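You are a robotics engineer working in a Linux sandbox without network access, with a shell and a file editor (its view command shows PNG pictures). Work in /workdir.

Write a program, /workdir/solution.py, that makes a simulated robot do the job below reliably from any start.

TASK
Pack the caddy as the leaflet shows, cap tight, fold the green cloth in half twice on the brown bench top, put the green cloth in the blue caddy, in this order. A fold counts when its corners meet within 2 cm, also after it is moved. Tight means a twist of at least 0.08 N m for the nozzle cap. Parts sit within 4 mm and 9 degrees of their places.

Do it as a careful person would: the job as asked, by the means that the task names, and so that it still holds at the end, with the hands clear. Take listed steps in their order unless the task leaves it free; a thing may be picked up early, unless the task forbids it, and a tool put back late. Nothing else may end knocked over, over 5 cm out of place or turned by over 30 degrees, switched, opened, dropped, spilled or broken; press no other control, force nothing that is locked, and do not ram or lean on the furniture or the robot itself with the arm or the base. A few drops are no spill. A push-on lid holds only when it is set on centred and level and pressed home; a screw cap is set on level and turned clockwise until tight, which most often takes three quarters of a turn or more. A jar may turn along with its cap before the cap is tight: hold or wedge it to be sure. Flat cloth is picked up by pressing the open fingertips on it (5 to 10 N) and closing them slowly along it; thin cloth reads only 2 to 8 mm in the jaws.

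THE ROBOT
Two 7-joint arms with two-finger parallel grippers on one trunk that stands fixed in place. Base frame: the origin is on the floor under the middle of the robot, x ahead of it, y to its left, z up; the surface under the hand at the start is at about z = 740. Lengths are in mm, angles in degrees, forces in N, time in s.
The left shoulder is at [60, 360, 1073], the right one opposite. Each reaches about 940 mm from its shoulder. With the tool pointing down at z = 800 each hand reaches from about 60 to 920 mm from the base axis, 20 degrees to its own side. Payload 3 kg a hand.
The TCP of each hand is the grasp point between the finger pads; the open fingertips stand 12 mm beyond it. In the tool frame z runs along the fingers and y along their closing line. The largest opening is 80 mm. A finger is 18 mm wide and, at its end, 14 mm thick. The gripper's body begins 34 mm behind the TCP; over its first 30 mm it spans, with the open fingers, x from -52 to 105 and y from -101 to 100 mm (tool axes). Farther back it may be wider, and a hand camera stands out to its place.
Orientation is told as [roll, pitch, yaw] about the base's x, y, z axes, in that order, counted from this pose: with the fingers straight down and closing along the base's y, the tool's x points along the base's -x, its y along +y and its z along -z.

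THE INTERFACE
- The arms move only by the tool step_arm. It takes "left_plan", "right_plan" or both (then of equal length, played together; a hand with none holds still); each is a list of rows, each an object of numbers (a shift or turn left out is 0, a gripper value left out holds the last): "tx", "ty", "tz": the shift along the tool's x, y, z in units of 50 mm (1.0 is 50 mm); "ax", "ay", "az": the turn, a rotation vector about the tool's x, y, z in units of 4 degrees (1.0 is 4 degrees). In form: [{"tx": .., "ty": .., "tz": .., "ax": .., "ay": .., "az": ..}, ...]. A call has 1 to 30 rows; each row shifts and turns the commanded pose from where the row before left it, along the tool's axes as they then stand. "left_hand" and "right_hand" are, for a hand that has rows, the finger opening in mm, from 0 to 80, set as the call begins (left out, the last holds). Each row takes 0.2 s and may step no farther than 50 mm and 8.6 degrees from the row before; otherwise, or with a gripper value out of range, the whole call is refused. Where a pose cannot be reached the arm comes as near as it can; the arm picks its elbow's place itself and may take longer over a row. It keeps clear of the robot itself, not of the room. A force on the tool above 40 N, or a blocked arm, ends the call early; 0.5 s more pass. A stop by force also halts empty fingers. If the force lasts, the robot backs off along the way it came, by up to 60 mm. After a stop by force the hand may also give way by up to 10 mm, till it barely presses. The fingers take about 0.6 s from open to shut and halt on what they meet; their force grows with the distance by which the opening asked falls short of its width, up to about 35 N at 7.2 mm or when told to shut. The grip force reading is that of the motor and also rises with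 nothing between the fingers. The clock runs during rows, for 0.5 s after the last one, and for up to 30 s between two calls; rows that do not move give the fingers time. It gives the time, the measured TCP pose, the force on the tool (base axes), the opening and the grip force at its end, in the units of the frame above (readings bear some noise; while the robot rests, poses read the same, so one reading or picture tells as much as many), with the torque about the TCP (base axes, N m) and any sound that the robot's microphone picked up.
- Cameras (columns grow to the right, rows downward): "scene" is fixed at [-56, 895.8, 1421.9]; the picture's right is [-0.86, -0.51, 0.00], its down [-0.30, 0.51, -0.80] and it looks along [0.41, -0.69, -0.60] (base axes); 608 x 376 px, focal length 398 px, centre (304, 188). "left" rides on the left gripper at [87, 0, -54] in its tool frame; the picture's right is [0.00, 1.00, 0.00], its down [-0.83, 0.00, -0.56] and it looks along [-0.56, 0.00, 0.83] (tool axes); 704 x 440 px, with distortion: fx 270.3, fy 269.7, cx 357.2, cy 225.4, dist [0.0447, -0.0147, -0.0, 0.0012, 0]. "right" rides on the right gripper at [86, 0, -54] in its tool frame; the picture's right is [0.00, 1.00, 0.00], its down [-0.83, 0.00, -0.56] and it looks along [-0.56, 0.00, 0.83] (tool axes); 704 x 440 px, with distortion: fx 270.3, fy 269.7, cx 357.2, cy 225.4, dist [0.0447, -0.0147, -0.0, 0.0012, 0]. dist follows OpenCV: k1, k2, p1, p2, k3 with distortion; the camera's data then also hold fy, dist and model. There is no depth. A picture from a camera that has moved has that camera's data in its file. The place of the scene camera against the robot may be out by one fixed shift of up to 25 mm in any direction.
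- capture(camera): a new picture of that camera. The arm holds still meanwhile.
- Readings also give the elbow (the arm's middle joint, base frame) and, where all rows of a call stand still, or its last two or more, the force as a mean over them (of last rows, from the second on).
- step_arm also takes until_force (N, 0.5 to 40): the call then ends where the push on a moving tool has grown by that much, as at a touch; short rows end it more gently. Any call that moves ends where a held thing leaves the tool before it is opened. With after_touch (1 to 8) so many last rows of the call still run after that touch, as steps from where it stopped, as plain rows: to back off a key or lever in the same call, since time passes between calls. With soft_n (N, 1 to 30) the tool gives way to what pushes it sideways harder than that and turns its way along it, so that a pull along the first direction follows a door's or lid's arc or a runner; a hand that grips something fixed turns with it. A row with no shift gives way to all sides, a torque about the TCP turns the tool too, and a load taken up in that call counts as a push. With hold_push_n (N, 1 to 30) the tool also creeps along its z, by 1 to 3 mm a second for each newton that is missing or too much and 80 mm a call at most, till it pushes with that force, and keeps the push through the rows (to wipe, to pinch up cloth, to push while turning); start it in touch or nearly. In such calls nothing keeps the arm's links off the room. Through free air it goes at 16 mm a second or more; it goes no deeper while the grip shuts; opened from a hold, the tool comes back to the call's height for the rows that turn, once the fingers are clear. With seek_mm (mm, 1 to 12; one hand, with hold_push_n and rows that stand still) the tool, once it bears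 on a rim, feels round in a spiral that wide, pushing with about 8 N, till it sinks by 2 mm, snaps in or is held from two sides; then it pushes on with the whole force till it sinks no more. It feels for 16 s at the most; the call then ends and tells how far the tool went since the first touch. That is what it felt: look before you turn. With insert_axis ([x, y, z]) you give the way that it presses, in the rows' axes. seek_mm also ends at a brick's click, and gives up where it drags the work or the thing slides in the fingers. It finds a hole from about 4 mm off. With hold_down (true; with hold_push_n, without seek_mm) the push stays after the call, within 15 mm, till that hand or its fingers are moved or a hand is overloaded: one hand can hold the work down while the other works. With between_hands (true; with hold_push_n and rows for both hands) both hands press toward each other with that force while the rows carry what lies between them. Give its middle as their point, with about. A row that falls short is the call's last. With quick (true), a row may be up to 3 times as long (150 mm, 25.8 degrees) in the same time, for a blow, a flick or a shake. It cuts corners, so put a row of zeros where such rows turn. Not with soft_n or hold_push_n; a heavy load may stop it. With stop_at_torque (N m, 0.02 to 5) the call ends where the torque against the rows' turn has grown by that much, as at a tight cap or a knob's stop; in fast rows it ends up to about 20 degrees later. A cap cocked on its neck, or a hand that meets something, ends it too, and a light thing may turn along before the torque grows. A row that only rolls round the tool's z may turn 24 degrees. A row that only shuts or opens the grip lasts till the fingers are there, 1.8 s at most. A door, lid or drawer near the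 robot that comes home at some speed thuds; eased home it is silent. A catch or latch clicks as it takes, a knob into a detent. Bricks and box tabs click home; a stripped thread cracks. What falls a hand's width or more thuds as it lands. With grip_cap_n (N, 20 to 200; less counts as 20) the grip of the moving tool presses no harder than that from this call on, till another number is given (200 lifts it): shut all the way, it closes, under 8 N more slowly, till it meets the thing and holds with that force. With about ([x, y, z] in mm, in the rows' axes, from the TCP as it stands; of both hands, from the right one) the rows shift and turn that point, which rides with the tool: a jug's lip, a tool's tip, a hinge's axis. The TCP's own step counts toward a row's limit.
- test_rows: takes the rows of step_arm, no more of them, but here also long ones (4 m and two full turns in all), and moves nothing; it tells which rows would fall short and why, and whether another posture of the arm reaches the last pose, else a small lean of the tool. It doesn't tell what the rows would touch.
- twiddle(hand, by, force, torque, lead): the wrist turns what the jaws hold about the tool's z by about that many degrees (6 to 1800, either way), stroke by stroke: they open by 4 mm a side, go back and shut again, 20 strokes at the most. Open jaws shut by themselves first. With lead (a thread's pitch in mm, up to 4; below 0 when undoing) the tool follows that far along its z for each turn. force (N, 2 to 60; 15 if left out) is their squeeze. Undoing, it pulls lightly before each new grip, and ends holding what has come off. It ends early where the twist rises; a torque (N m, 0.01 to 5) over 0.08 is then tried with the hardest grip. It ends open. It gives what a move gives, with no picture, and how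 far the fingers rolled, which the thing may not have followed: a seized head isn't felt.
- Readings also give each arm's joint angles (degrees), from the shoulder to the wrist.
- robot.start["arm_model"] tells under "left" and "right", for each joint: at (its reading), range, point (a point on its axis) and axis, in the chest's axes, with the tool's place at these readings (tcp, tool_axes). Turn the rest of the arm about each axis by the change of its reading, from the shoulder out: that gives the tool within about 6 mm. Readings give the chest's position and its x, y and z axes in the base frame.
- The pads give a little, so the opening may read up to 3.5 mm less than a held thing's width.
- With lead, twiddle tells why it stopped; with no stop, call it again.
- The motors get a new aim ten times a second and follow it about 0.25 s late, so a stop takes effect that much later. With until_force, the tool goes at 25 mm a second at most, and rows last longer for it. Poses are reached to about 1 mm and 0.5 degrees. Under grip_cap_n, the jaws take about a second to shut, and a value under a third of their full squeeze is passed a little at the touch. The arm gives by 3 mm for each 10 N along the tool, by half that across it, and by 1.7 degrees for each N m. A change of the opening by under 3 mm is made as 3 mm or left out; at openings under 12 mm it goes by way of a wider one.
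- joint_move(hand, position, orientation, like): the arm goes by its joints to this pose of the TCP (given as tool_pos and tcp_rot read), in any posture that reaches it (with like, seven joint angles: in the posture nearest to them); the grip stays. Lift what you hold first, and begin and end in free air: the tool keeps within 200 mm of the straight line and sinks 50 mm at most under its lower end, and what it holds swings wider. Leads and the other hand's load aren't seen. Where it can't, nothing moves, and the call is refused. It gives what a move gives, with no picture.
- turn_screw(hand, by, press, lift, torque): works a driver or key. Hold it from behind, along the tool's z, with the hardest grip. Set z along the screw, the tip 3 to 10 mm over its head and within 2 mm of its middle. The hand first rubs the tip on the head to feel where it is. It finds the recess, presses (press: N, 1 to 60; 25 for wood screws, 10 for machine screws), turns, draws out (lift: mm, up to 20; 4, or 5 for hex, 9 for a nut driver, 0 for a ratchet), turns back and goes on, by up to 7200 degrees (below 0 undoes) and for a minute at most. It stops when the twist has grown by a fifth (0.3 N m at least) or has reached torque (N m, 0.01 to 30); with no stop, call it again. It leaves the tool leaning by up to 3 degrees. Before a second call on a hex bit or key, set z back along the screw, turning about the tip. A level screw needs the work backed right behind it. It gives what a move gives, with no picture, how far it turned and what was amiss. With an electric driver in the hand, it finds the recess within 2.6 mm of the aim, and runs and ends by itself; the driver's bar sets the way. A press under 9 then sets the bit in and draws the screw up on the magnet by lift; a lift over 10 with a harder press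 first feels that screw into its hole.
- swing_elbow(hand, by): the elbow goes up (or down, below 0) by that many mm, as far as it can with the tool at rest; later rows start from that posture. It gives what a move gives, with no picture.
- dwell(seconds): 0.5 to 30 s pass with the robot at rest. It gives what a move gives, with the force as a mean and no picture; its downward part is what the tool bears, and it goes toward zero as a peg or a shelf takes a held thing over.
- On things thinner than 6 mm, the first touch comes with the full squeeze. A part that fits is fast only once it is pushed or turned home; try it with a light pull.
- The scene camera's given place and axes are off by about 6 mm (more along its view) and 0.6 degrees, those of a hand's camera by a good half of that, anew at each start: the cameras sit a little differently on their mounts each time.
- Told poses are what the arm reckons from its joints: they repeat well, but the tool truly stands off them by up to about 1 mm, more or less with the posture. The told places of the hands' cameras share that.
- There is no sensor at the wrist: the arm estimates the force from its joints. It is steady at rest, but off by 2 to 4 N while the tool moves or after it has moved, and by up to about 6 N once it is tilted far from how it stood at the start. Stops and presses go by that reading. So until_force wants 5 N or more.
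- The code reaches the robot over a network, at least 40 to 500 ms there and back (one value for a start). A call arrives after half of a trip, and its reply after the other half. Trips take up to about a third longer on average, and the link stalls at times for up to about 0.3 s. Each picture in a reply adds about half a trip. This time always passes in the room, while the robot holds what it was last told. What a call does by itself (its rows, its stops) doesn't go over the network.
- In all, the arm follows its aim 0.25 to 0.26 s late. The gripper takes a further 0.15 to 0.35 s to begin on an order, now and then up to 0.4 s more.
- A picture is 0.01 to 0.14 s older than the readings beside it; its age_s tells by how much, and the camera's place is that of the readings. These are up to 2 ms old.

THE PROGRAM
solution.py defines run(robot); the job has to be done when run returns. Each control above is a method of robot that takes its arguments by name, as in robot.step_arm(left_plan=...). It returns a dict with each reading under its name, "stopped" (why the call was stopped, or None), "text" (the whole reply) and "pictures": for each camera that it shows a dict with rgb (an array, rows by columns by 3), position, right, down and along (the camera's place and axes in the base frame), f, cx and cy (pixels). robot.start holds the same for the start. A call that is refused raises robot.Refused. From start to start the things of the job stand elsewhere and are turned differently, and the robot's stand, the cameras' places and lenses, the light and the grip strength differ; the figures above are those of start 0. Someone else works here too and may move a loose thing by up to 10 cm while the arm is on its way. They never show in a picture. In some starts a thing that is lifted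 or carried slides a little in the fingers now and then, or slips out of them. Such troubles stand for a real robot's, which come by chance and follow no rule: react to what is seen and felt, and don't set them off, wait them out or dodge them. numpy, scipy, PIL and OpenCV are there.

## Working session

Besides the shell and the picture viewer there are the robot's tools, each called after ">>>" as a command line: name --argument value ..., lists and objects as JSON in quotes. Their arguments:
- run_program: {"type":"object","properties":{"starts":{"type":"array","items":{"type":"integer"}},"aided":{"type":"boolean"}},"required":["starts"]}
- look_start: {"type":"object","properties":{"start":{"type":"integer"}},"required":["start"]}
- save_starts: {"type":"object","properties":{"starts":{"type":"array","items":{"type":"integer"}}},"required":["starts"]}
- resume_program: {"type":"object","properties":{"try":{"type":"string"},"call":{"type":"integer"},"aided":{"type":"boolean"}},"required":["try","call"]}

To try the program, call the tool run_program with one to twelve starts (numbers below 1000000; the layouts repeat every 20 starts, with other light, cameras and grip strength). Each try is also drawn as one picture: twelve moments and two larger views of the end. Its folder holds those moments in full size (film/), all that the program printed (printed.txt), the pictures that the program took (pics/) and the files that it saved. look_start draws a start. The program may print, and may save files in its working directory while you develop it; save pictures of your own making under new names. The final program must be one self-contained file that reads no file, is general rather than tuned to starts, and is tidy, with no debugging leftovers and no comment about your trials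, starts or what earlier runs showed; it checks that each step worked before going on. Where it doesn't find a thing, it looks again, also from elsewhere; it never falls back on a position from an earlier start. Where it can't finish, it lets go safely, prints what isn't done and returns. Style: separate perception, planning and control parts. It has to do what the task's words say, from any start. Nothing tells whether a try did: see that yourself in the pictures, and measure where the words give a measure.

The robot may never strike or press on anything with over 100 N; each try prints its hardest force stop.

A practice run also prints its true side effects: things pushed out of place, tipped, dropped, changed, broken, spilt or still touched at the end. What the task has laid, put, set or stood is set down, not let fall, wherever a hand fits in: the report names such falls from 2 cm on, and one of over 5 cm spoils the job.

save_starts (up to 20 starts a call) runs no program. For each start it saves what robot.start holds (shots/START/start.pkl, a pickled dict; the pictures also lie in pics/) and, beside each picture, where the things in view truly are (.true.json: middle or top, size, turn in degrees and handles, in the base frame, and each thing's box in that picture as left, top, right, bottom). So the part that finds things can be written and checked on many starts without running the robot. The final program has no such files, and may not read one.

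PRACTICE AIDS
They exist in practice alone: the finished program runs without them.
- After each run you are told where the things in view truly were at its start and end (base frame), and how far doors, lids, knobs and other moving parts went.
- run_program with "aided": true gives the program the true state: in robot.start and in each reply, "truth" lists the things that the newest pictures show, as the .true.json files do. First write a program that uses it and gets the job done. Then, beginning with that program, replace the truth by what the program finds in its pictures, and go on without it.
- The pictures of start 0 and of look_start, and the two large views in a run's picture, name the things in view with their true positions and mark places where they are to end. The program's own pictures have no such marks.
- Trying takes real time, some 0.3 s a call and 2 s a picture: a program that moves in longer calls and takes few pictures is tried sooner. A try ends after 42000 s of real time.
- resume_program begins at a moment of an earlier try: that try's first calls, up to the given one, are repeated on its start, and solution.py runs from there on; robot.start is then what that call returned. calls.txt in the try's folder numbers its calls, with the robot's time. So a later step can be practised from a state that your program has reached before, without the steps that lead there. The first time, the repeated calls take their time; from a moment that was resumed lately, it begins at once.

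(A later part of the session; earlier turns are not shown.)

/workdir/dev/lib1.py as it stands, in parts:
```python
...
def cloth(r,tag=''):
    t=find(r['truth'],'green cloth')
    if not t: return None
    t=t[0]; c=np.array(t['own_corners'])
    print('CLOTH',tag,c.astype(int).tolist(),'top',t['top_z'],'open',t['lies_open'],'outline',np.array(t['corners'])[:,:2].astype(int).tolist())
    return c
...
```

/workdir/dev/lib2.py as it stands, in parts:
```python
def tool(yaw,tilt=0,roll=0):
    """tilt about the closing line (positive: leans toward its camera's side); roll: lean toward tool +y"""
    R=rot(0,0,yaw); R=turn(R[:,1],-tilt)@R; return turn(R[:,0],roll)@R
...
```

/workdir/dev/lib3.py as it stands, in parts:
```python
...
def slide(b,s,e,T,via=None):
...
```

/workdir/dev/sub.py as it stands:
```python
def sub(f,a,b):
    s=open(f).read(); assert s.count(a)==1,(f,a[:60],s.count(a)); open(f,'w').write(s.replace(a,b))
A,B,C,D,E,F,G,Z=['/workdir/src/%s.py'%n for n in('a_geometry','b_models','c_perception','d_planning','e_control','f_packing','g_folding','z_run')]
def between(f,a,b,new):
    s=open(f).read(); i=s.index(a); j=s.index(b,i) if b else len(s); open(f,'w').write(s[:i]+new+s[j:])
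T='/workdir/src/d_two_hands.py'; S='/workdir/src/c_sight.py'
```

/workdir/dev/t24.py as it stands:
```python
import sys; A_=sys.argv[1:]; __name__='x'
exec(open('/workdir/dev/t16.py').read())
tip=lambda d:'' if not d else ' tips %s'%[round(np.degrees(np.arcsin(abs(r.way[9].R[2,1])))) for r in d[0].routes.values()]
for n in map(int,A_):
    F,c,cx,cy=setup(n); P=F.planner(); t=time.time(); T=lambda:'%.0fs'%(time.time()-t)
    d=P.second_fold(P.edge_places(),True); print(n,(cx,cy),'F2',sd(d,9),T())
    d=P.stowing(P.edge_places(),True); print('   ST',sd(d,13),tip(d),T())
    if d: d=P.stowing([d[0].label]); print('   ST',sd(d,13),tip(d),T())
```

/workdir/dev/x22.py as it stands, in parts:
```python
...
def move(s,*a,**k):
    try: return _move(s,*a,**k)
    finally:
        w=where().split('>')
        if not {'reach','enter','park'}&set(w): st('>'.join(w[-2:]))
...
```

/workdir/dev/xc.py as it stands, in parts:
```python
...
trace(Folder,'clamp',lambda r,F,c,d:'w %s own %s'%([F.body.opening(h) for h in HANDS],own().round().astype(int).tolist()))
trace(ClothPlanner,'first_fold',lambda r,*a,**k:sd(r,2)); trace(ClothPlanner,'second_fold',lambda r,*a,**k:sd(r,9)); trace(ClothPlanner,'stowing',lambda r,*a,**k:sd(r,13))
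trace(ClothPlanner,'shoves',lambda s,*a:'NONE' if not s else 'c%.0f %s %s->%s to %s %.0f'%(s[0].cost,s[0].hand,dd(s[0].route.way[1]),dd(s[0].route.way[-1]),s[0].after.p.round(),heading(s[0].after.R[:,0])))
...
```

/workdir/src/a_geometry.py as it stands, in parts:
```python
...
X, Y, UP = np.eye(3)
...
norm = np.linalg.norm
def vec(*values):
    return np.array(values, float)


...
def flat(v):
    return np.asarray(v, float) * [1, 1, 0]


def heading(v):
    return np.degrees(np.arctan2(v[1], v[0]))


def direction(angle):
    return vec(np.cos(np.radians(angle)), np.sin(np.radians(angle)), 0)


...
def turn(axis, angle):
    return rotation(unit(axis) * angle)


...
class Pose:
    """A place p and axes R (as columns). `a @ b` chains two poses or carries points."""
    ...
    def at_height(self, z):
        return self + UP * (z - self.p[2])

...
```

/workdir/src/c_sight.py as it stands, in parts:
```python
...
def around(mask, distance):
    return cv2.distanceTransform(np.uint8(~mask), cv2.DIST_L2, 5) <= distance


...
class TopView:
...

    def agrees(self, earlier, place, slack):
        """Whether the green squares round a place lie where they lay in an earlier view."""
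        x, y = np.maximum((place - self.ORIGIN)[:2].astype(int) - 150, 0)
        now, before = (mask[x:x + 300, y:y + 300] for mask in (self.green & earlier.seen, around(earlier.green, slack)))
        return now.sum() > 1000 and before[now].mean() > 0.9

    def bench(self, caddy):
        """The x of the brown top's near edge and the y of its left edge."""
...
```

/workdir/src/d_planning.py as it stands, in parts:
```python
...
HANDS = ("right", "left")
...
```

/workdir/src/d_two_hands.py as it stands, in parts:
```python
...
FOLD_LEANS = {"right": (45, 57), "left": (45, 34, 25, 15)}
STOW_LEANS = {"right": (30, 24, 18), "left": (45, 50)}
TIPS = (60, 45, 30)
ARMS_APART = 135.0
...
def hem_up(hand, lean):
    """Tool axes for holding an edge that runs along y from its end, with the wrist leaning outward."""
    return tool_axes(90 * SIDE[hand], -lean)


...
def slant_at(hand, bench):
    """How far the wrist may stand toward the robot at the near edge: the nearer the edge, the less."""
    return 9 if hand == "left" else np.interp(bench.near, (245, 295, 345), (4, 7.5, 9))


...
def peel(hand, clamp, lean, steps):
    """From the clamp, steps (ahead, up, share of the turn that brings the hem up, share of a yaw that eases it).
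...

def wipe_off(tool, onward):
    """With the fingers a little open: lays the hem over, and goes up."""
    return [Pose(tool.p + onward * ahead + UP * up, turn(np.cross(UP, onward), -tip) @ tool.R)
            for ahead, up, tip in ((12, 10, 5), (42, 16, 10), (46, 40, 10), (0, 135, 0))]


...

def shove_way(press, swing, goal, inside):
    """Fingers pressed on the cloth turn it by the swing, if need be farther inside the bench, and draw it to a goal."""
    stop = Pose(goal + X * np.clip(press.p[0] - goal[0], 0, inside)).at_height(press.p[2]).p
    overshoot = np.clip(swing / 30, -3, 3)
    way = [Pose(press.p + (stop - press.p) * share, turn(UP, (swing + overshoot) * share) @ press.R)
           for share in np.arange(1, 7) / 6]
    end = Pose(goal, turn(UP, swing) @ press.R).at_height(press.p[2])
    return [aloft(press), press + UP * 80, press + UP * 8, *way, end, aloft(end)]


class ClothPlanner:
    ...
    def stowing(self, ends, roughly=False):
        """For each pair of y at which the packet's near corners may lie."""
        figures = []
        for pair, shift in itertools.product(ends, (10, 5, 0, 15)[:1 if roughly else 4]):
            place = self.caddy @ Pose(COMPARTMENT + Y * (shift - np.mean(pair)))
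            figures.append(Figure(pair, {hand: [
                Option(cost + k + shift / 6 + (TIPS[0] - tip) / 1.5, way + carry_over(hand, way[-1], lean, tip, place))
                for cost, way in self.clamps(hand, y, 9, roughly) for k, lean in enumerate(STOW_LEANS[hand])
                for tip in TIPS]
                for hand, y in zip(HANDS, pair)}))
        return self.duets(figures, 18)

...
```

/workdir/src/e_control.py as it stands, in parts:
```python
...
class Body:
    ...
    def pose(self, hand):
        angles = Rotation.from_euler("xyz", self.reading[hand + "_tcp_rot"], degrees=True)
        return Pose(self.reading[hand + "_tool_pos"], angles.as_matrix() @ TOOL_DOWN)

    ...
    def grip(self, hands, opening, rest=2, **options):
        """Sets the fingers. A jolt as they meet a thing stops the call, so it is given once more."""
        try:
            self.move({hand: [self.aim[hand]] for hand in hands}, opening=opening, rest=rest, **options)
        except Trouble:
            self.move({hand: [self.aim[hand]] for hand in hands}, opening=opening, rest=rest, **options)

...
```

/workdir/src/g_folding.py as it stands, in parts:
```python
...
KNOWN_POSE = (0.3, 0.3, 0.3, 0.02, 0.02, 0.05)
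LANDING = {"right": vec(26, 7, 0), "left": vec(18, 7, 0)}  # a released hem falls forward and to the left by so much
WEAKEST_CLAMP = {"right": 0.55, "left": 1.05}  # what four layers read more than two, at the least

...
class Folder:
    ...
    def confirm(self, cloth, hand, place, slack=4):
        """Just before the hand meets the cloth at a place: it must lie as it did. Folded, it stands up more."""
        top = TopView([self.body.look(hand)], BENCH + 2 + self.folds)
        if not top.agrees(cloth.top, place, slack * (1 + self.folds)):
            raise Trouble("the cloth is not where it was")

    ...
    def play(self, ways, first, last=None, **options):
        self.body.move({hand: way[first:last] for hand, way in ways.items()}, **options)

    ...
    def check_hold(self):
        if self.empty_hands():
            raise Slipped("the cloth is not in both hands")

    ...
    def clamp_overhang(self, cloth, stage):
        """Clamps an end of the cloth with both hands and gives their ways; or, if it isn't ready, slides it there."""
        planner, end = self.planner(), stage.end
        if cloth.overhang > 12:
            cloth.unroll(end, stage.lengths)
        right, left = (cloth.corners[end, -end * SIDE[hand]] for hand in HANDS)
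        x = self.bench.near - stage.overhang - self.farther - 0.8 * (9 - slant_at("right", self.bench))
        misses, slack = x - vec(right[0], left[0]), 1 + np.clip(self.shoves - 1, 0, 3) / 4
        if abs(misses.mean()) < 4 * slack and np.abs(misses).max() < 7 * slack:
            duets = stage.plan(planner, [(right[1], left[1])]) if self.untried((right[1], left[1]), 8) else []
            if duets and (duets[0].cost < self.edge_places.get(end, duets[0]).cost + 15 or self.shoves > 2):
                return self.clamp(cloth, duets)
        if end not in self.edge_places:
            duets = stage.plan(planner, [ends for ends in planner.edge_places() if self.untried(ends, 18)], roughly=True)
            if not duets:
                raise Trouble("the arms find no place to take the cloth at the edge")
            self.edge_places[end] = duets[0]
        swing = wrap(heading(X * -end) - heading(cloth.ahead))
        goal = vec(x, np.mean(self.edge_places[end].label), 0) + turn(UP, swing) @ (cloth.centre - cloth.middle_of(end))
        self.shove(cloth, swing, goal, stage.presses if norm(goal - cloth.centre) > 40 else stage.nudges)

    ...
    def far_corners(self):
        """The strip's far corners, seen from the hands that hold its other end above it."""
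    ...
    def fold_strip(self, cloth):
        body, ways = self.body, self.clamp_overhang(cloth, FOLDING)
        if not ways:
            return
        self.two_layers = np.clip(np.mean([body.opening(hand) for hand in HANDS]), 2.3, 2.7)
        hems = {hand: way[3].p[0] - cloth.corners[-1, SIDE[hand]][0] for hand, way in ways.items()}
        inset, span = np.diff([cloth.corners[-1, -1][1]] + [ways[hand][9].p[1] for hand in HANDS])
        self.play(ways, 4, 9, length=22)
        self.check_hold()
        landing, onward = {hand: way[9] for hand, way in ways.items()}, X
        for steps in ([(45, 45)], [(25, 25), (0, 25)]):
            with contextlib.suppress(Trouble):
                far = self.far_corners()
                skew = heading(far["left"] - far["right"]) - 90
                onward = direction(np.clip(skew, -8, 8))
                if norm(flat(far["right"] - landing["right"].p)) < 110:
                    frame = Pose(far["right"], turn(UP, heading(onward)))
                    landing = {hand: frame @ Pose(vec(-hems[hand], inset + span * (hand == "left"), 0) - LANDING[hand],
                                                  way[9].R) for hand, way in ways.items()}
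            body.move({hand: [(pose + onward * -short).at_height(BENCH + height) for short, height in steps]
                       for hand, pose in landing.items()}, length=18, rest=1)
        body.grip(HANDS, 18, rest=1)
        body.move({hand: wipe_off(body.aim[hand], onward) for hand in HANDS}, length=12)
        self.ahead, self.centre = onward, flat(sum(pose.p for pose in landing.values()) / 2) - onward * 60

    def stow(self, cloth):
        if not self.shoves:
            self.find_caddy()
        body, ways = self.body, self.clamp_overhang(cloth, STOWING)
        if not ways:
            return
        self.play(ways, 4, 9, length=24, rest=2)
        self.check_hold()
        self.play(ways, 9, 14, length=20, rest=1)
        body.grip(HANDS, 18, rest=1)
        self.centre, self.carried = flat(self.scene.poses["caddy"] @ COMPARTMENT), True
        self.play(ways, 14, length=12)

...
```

View /workdir/dev/v.png

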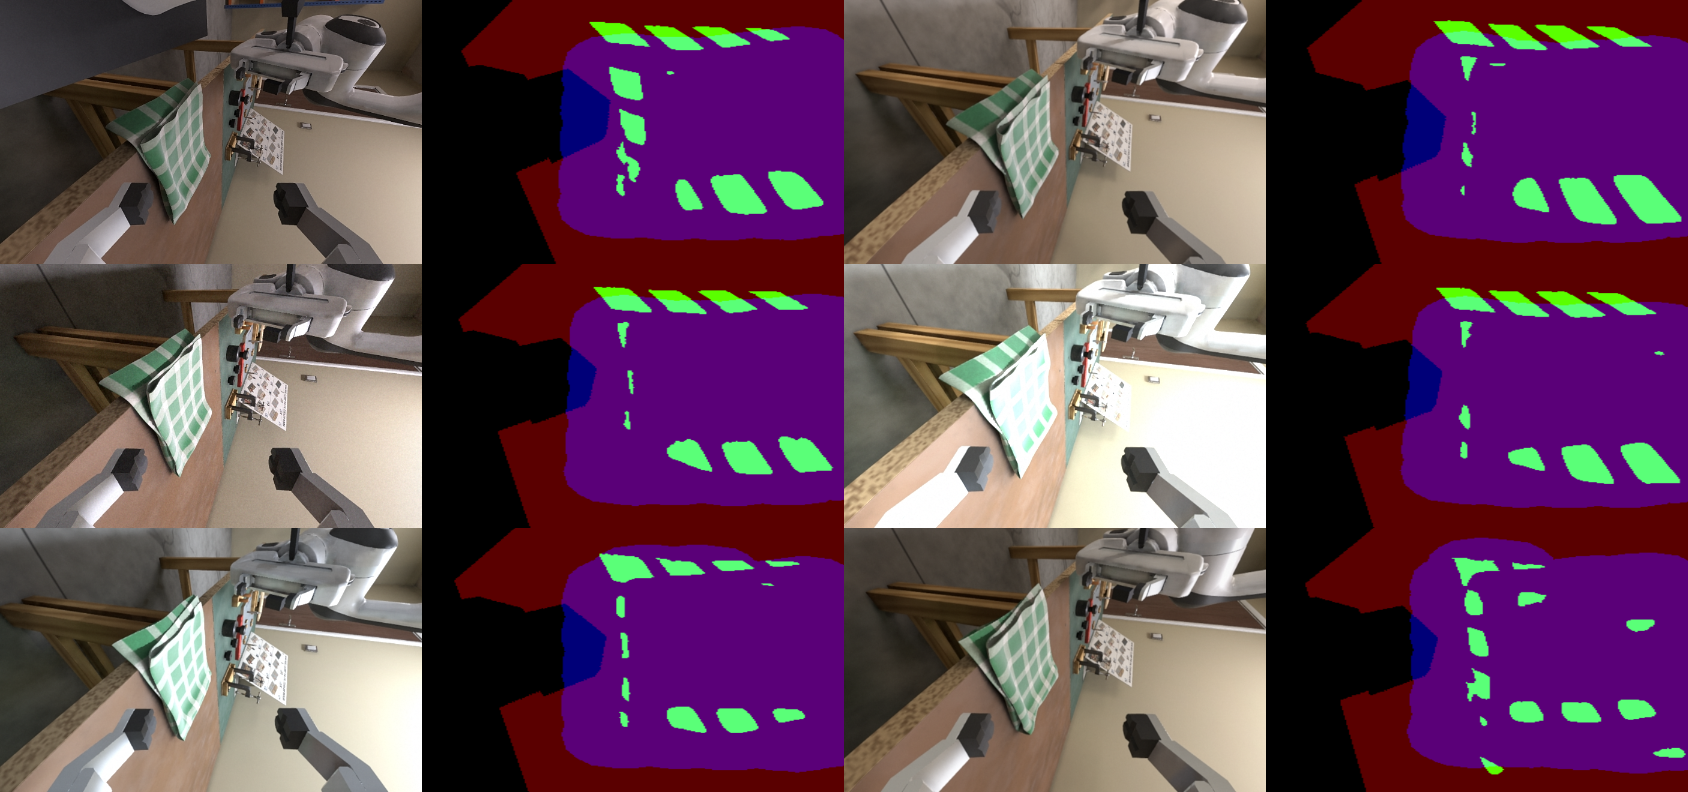

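```bash
cd /workdir
python3 - <<'E'
exec(open('/workdir/dev/sub.py').read())
between(T,'def wipe_off','def shove_way','''def tipped(tool, onward, angle):
    """The tool turned so that the upright hem in it leans onward."""
    return Pose(tool.p, turn(np.cross(UP, onward), angle) @ tool.R)


def wipe_off(tool, onward):
    """With the fingers a little open: leaves the hem to fall forward, and goes up."""
    return [tool + (onward * ahead + UP * up) for ahead, up in ((40, 4), (40, 50), (0, 135))]


def fold_over(hand, clamp, lean, pull):
    """The strip's near end in an arc to its far end; at first the whole strip is drawn nearer by the pull."""
    steps = ((0, 82, 0, 0), (35, 88, 0.3, 0.7), (95, 110, 1, 1), (175, 160, 1, 0.8), (250, 85, 1, 0.3), (335, 43, 1, 0))
    *way, landing = (pose + X * -pull for pose in peel(hand, clamp, lean, steps))
    landing = tipped(landing, X, FOLD_TIP)
    return [*way, landing, *wipe_off(landing, X)]


def carry_over(hand, clamp, lean, tip, place):
    """The packet lifted till it hangs, and drawn in over the far wall of a place whose y = 0 stands for that of the base.

    The wall keeps it taut, so that the crease does not roll; the less the hem is bent at last, the less the layers slide.
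    """
    way = peel(hand, clamp, 45, ((0, 82, 0, 0), (35, 90, 0.3, 0.7), (100, 130, 1, 1), (160, 245, 1, 0.8)))
    y, onward = peel(hand, clamp, lean, [(0, 0, 1, 0)])[0].p[1], place.R @ -X
    steps = ((140, 250, 45), (152, 174, 45), (80, 125, 45), (15, 90, 35), (-55, 58, tip))
    way += [tipped(place @ Pose((x, y, z), hem_up(hand, lean)), onward, angle) for x, z, angle in steps]
    return way + wipe_off(way[-1], onward)


''')
sub(T,'TIPS = (60, 45, 30)','FOLD_TIP = 28\nSTOW_TIPS = (28, 22, 16)')
sub(T,'STOW_LEANS = {"right": (30, 24, 18), "left": (45, 50)}','STOW_LEANS = {"right": (30, 24, 18), "left": (35, 45, 50)}')
sub(T,'(TIPS[0] - tip) / 1.5','(STOW_TIPS[0] - tip) / 1.5'); sub(T,'for tip in TIPS]','for tip in STOW_TIPS]')
sub(S,'''    def agrees(self, earlier, place, slack):
        """Whether the green squares round a place lie where they lay in an earlier view."""
        x, y = np.maximum((place - self.ORIGIN)[:2].astype(int) - 150, 0)
        now, before = (mask[x:x + 300, y:y + 300] for mask in (self.green & earlier.seen, around(earlier.green, slack)))
        return now.sum() > 1000 and before[now].mean() > 0.9''','''    def agrees(self, earlier, place, slack, bench):
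        """Whether the green squares on the bench round a place lie where they lay in an earlier view."""
        x, y = np.maximum((place - self.ORIGIN)[:2].astype(int) - 150, 0)
        masks = self.green & earlier.seen & (self.x > bench.near), around(earlier.green, slack)
        now, before = (mask[x:x + 300, y:y + 300] for mask in masks)
        return now.sum() > 400 and before[now].mean() > 0.9''')
sub(G,'slack * (1 + self.folds)):','slack * (1 + self.folds), self.bench):')
sub(G,'LANDING = {"right": vec(26, 7, 0), "left": vec(18, 7, 0)}','LANDING = {"right": vec(36, 7, 0), "left": vec(26, 7, 0)}')
sub(G,"x = self.bench.near - stage.overhang - self.farther - 0.8 * (9 - slant_at(\"right\", self.bench))","x = self.bench.near - stage.overhang - self.farther - 0.4 * (9 - slant_at(\"right\", self.bench))")
between(G,'        hems = {hand: way[3]','    def stow(','''        hems = {hand: way[3].p[0] - self.bench.near + HEM_REACH for hand, way in ways.items()}
        inset, span = np.diff([cloth.corners[-1, -1][1]] + [ways[hand][9].p[1] for hand in HANDS])
        self.play(ways, 4, 9, length=22)
        self.check_hold()
        landing, onward = {hand: way[9] for hand, way in ways.items()}, X
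        with contextlib.suppress(Trouble):
            far = self.far_corners()
            if norm(flat(far["right"] - landing["right"].p)) < 120:
                onward = direction(np.clip(heading(far["left"] - far["right"]) - 90, -8, 8))
                frame = Pose(far["right"], turn(UP, heading(onward)))
                landing = {hand: (frame @ Pose(vec(-hems[hand], inset + span * (hand == "left"), 0) - LANDING[hand], pose.R))
                           .at_height(pose.p[2]) for hand, pose in landing.items()}
        body.move({hand: [tipped(pose + (UP * 16 - onward * 12), onward, -8), pose] for hand, pose in landing.items()},
                  length=15, rest=1)
        body.grip(HANDS, 18, rest=1)
        body.move({hand: wipe_off(body.aim[hand], onward) for hand in HANDS}, length=15)
        self.ahead, self.centre = onward, flat(sum(pose.p for pose in landing.values()) / 2) - onward * 50

''')
sub(G,'WEAKEST_CLAMP =','HEM_REACH = 30  # so far beyond the edge reaches a drooping hem once the fingers have lifted it\nWEAKEST_CLAMP =')
sub(G,'''        self.play(ways, 9, 14, length=20, rest=1)''','''        self.play(ways, 9, 13, length=20, rest=1)''')
sub(G,'self.play(ways, 14, length=12)','self.play(ways, 13, length=15)')
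E
sed -i 's/sd(r,13)/sd(r,12)/' dev/xc.py; sed -i 's/sd(d,13)/sd(d,12)/g; s/r.way\[9\].R\[2,1\]/r.way[12].R[0,1]*0+np.sqrt(1-r.way[12].R[0,1]**2)/' dev/t24.py
(OMP_NUM_THREADS=1 timeout 550 python3 dev/t24.py 0 1 3 4 5 6 7 &  OMP_NUM_THREADS=1 timeout 550 python3 dev/t24.py 9 10 12 13 14 15 > /tmp/o2; wait; cat /tmp/o2)
```

```text
0 (420, -60) F2 c72 n120 [274. 440.] r55(-90,-57)[552 297 790] l17(90,-45)[562 416 790] 2s
   ST c90 n120 [284. 450.] r56(-90,-30)[365 -73 804] l33(90,-45)[365  44 804]  tips [22, 16] 14s
   ST c88 n120 [284. 450.] r56(-90,-30)[365 -78 804] l32(90,-45)[365  39 804]  tips [22, 22] 23s
1 (570, -110) F2 c39 n120 [114. 280.] r19(-89,-45)[642 138 790] l19(90,-45)[642 256 790] 6s
   ST c28 n120 [244. 410.] r12(-90,-30)[ 515 -123  804] l15(90,-45)[515  -6 804]  tips [28, 16] 29s
   ST c23 n120 [244. 410.] r9(-90,-24)[ 515 -132  804] l13(90,-50)[515 -16 804]  tips [28, 16] 39s
3 (520, -110) F2 c43 n120 [114. 280.] r21(-90,-57)[662 137 790] l22(90,-45)[662 256 790] 7s
   ST c41 n120 [194. 360.] r21(-90,-30)[ 465 -123  804] l19(90,-45)[465  -6 804]  tips [28, 16] 30s
   ST c37 n120 [194. 360.] r19(-90,-24)[ 465 -132  804] l17(90,-50)[465 -16 804]  tips [28, 16] 42s
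4 (470, -160) F2 c66 n120 [214. 380.] r43(-90,-57)[609 237 790] l23(90,-34)[612 355 790] 3s
   ST c64 n120 [264. 430.] r42(-90,-30)[ 415 -173  804] l22(90,-45)[415 -56 804]  tips [28, 16] 20s
   ST c59 n120 [264. 430.] r39(-90,-24)[ 415 -182  804] l20(90,-50)[415 -66 804]  tips [28, 16] 30s
5 (520, -160) F2 c43 n120 [114. 280.] r21(-90,-57)[662 137 790] l22(90,-45)[662 256 790] 8s
   ST c43 n120 [194. 360.] r22(-90,-30)[ 465 -173  804] l21(90,-45)[465 -56 804]  tips [28, 16] 31s
   ST c38 n120 [194. 360.] r19(-90,-24)[ 465 -182  804] l19(90,-50)[465 -66 804]  tips [28, 16] 42s
6 (520, -60) F2 c53 n120 [174. 340.] r37(-90,-57)[627 197 790] l16(90,-45)[627 316 790] 6s
   ST c39 n120 [194. 360.] r20(-90,-30)[465 -73 804] l18(90,-45)[465  44 804]  tips [22, 16] 29s
   ST c36 n120 [194. 360.] r20(-90,-30)[465 -78 804] l15(90,-45)[465  39 804]  tips [22, 22] 42s
7 (470, -210) F2 c74 n120 [214. 380.] r44(-90,-57)[609 237 790] l30(90,-25)[612 354 790] 3s
   ST c71 n120 [234. 400.] r37(-90,-30)[ 415 -223  804] l33(90,-45)[ 415 -106  804]  tips [28, 16] 20s
   ST c65 n120 [234. 400.] r34(-90,-24)[ 415 -232  804] l31(90,-50)[ 415 -116  804]  tips [28, 16] 29s
9 (520, -210) F2 c45 n120 [114. 280.] r23(-90,-57)[662 137 790] l22(90,-45)[662 256 790] 7s
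   ST c46 n120 [184. 350.] r21(-90,-30)[ 465 -223  804] l24(90,-45)[ 465 -106  804]  tips [28, 16] 27s
   ST c40 n120 [184. 350.] r18(-90,-24)[ 465 -232  804] l22(90,-50)[ 465 -116  804]  tips [28, 16] 37s
10 (570, -210) F2 c33 n120 [ 74. 240.] r18(-90,-57)[677  97 790] l15(90,-45)[677 216 790] 8s
   ST c33 n120 [124. 290.] r11(-90,-30)[ 515 -223  804] l21(90,-45)[ 515 -106  804]  tips [28, 16] 30s
   ST c28 n120 [124. 290.] r8(-90,-24)[ 515 -232  804] l19(90,-50)[ 515 -116  804]  tips [28, 16] 41s
12 (470, -110) F2 c58 n120 [214. 380.] r43(-90,-57)[609 237 790] l15(90,-45)[612 356 790] 3s
   ST c67 n120 [264. 430.] r42(-90,-30)[ 415 -123  804] l24(90,-45)[415  -6 804]  tips [28, 16] 21s
   ST c64 n120 [264. 430.] r40(-90,-30)[ 415 -128  804] l23(90,-45)[415 -11 804]  tips [28, 16] 31s
13 (570, -160) F2 c32 n120 [ 84. 250.] r18(-90,-57)[677 107 790] l13(90,-45)[677 226 790] 7s
   ST c28 n120 [244. 410.] r12(-90,-30)[ 515 -173  804] l15(90,-45)[515 -56 804]  tips [28, 16] 31s
   ST c22 n120 [244. 410.] r9(-90,-24)[ 515 -182  804] l13(90,-50)[515 -66 804]  tips [28, 16] 41s
14 (620, -160) F2 c32 n120 [ 74. 240.] r25(-90,-57)[692  97 790] l7(90,-45)[692 216 790] 4s
   ST c21 n120 [174. 340.] r7(-90,-30)[ 565 -173  804] l14(90,-45)[565 -56 804]  tips [28, 16] 27s
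   ST c17 n120 [174. 340.] r4(-90,-24)[ 565 -182  804] l13(90,-50)[565 -66 804]  tips [28, 16] 39s
15 (570, -60) F2 c52 n120 [174. 340.] r41(-90,-57)[642 197 790] l11(90,-45)[642 316 790] 5s
   ST c27 n120 [254. 420.] r13(-90,-30)[515 -73 804] l13(90,-45)[515  44 804]  tips [28, 16] 26s
   ST c23 n120 [254. 420.] r11(-90,-24)[515 -82 804] l12(90,-50)[515  34 804]  tips [28, 16] 37s
```

```bash
cd /workdir; ls; cat mk.sh; wc -l src/*.py
```

```text
__pycache__
build.sh
dev
mk.sh
pics
runs
shots
solution.py
src
start0
#!/bin/bash
# mk.sh [dev files...]: build solution.py
cd /workdir; (cat src/[a-z]_*.py; for f in "$@"; do cat dev/$f.py; done) > solution.py; python3 -m py_compile solution.py
   102 src/a_geometry.py
   236 src/b_models.py
   430 src/c_perception.py
   123 src/c_sight.py
   349 src/d_planning.py
   213 src/d_two_hands.py
   142 src/e_control.py
   298 src/f_packing.py
   299 src/g_folding.py
    14 src/z_run.py
  2206 total
```

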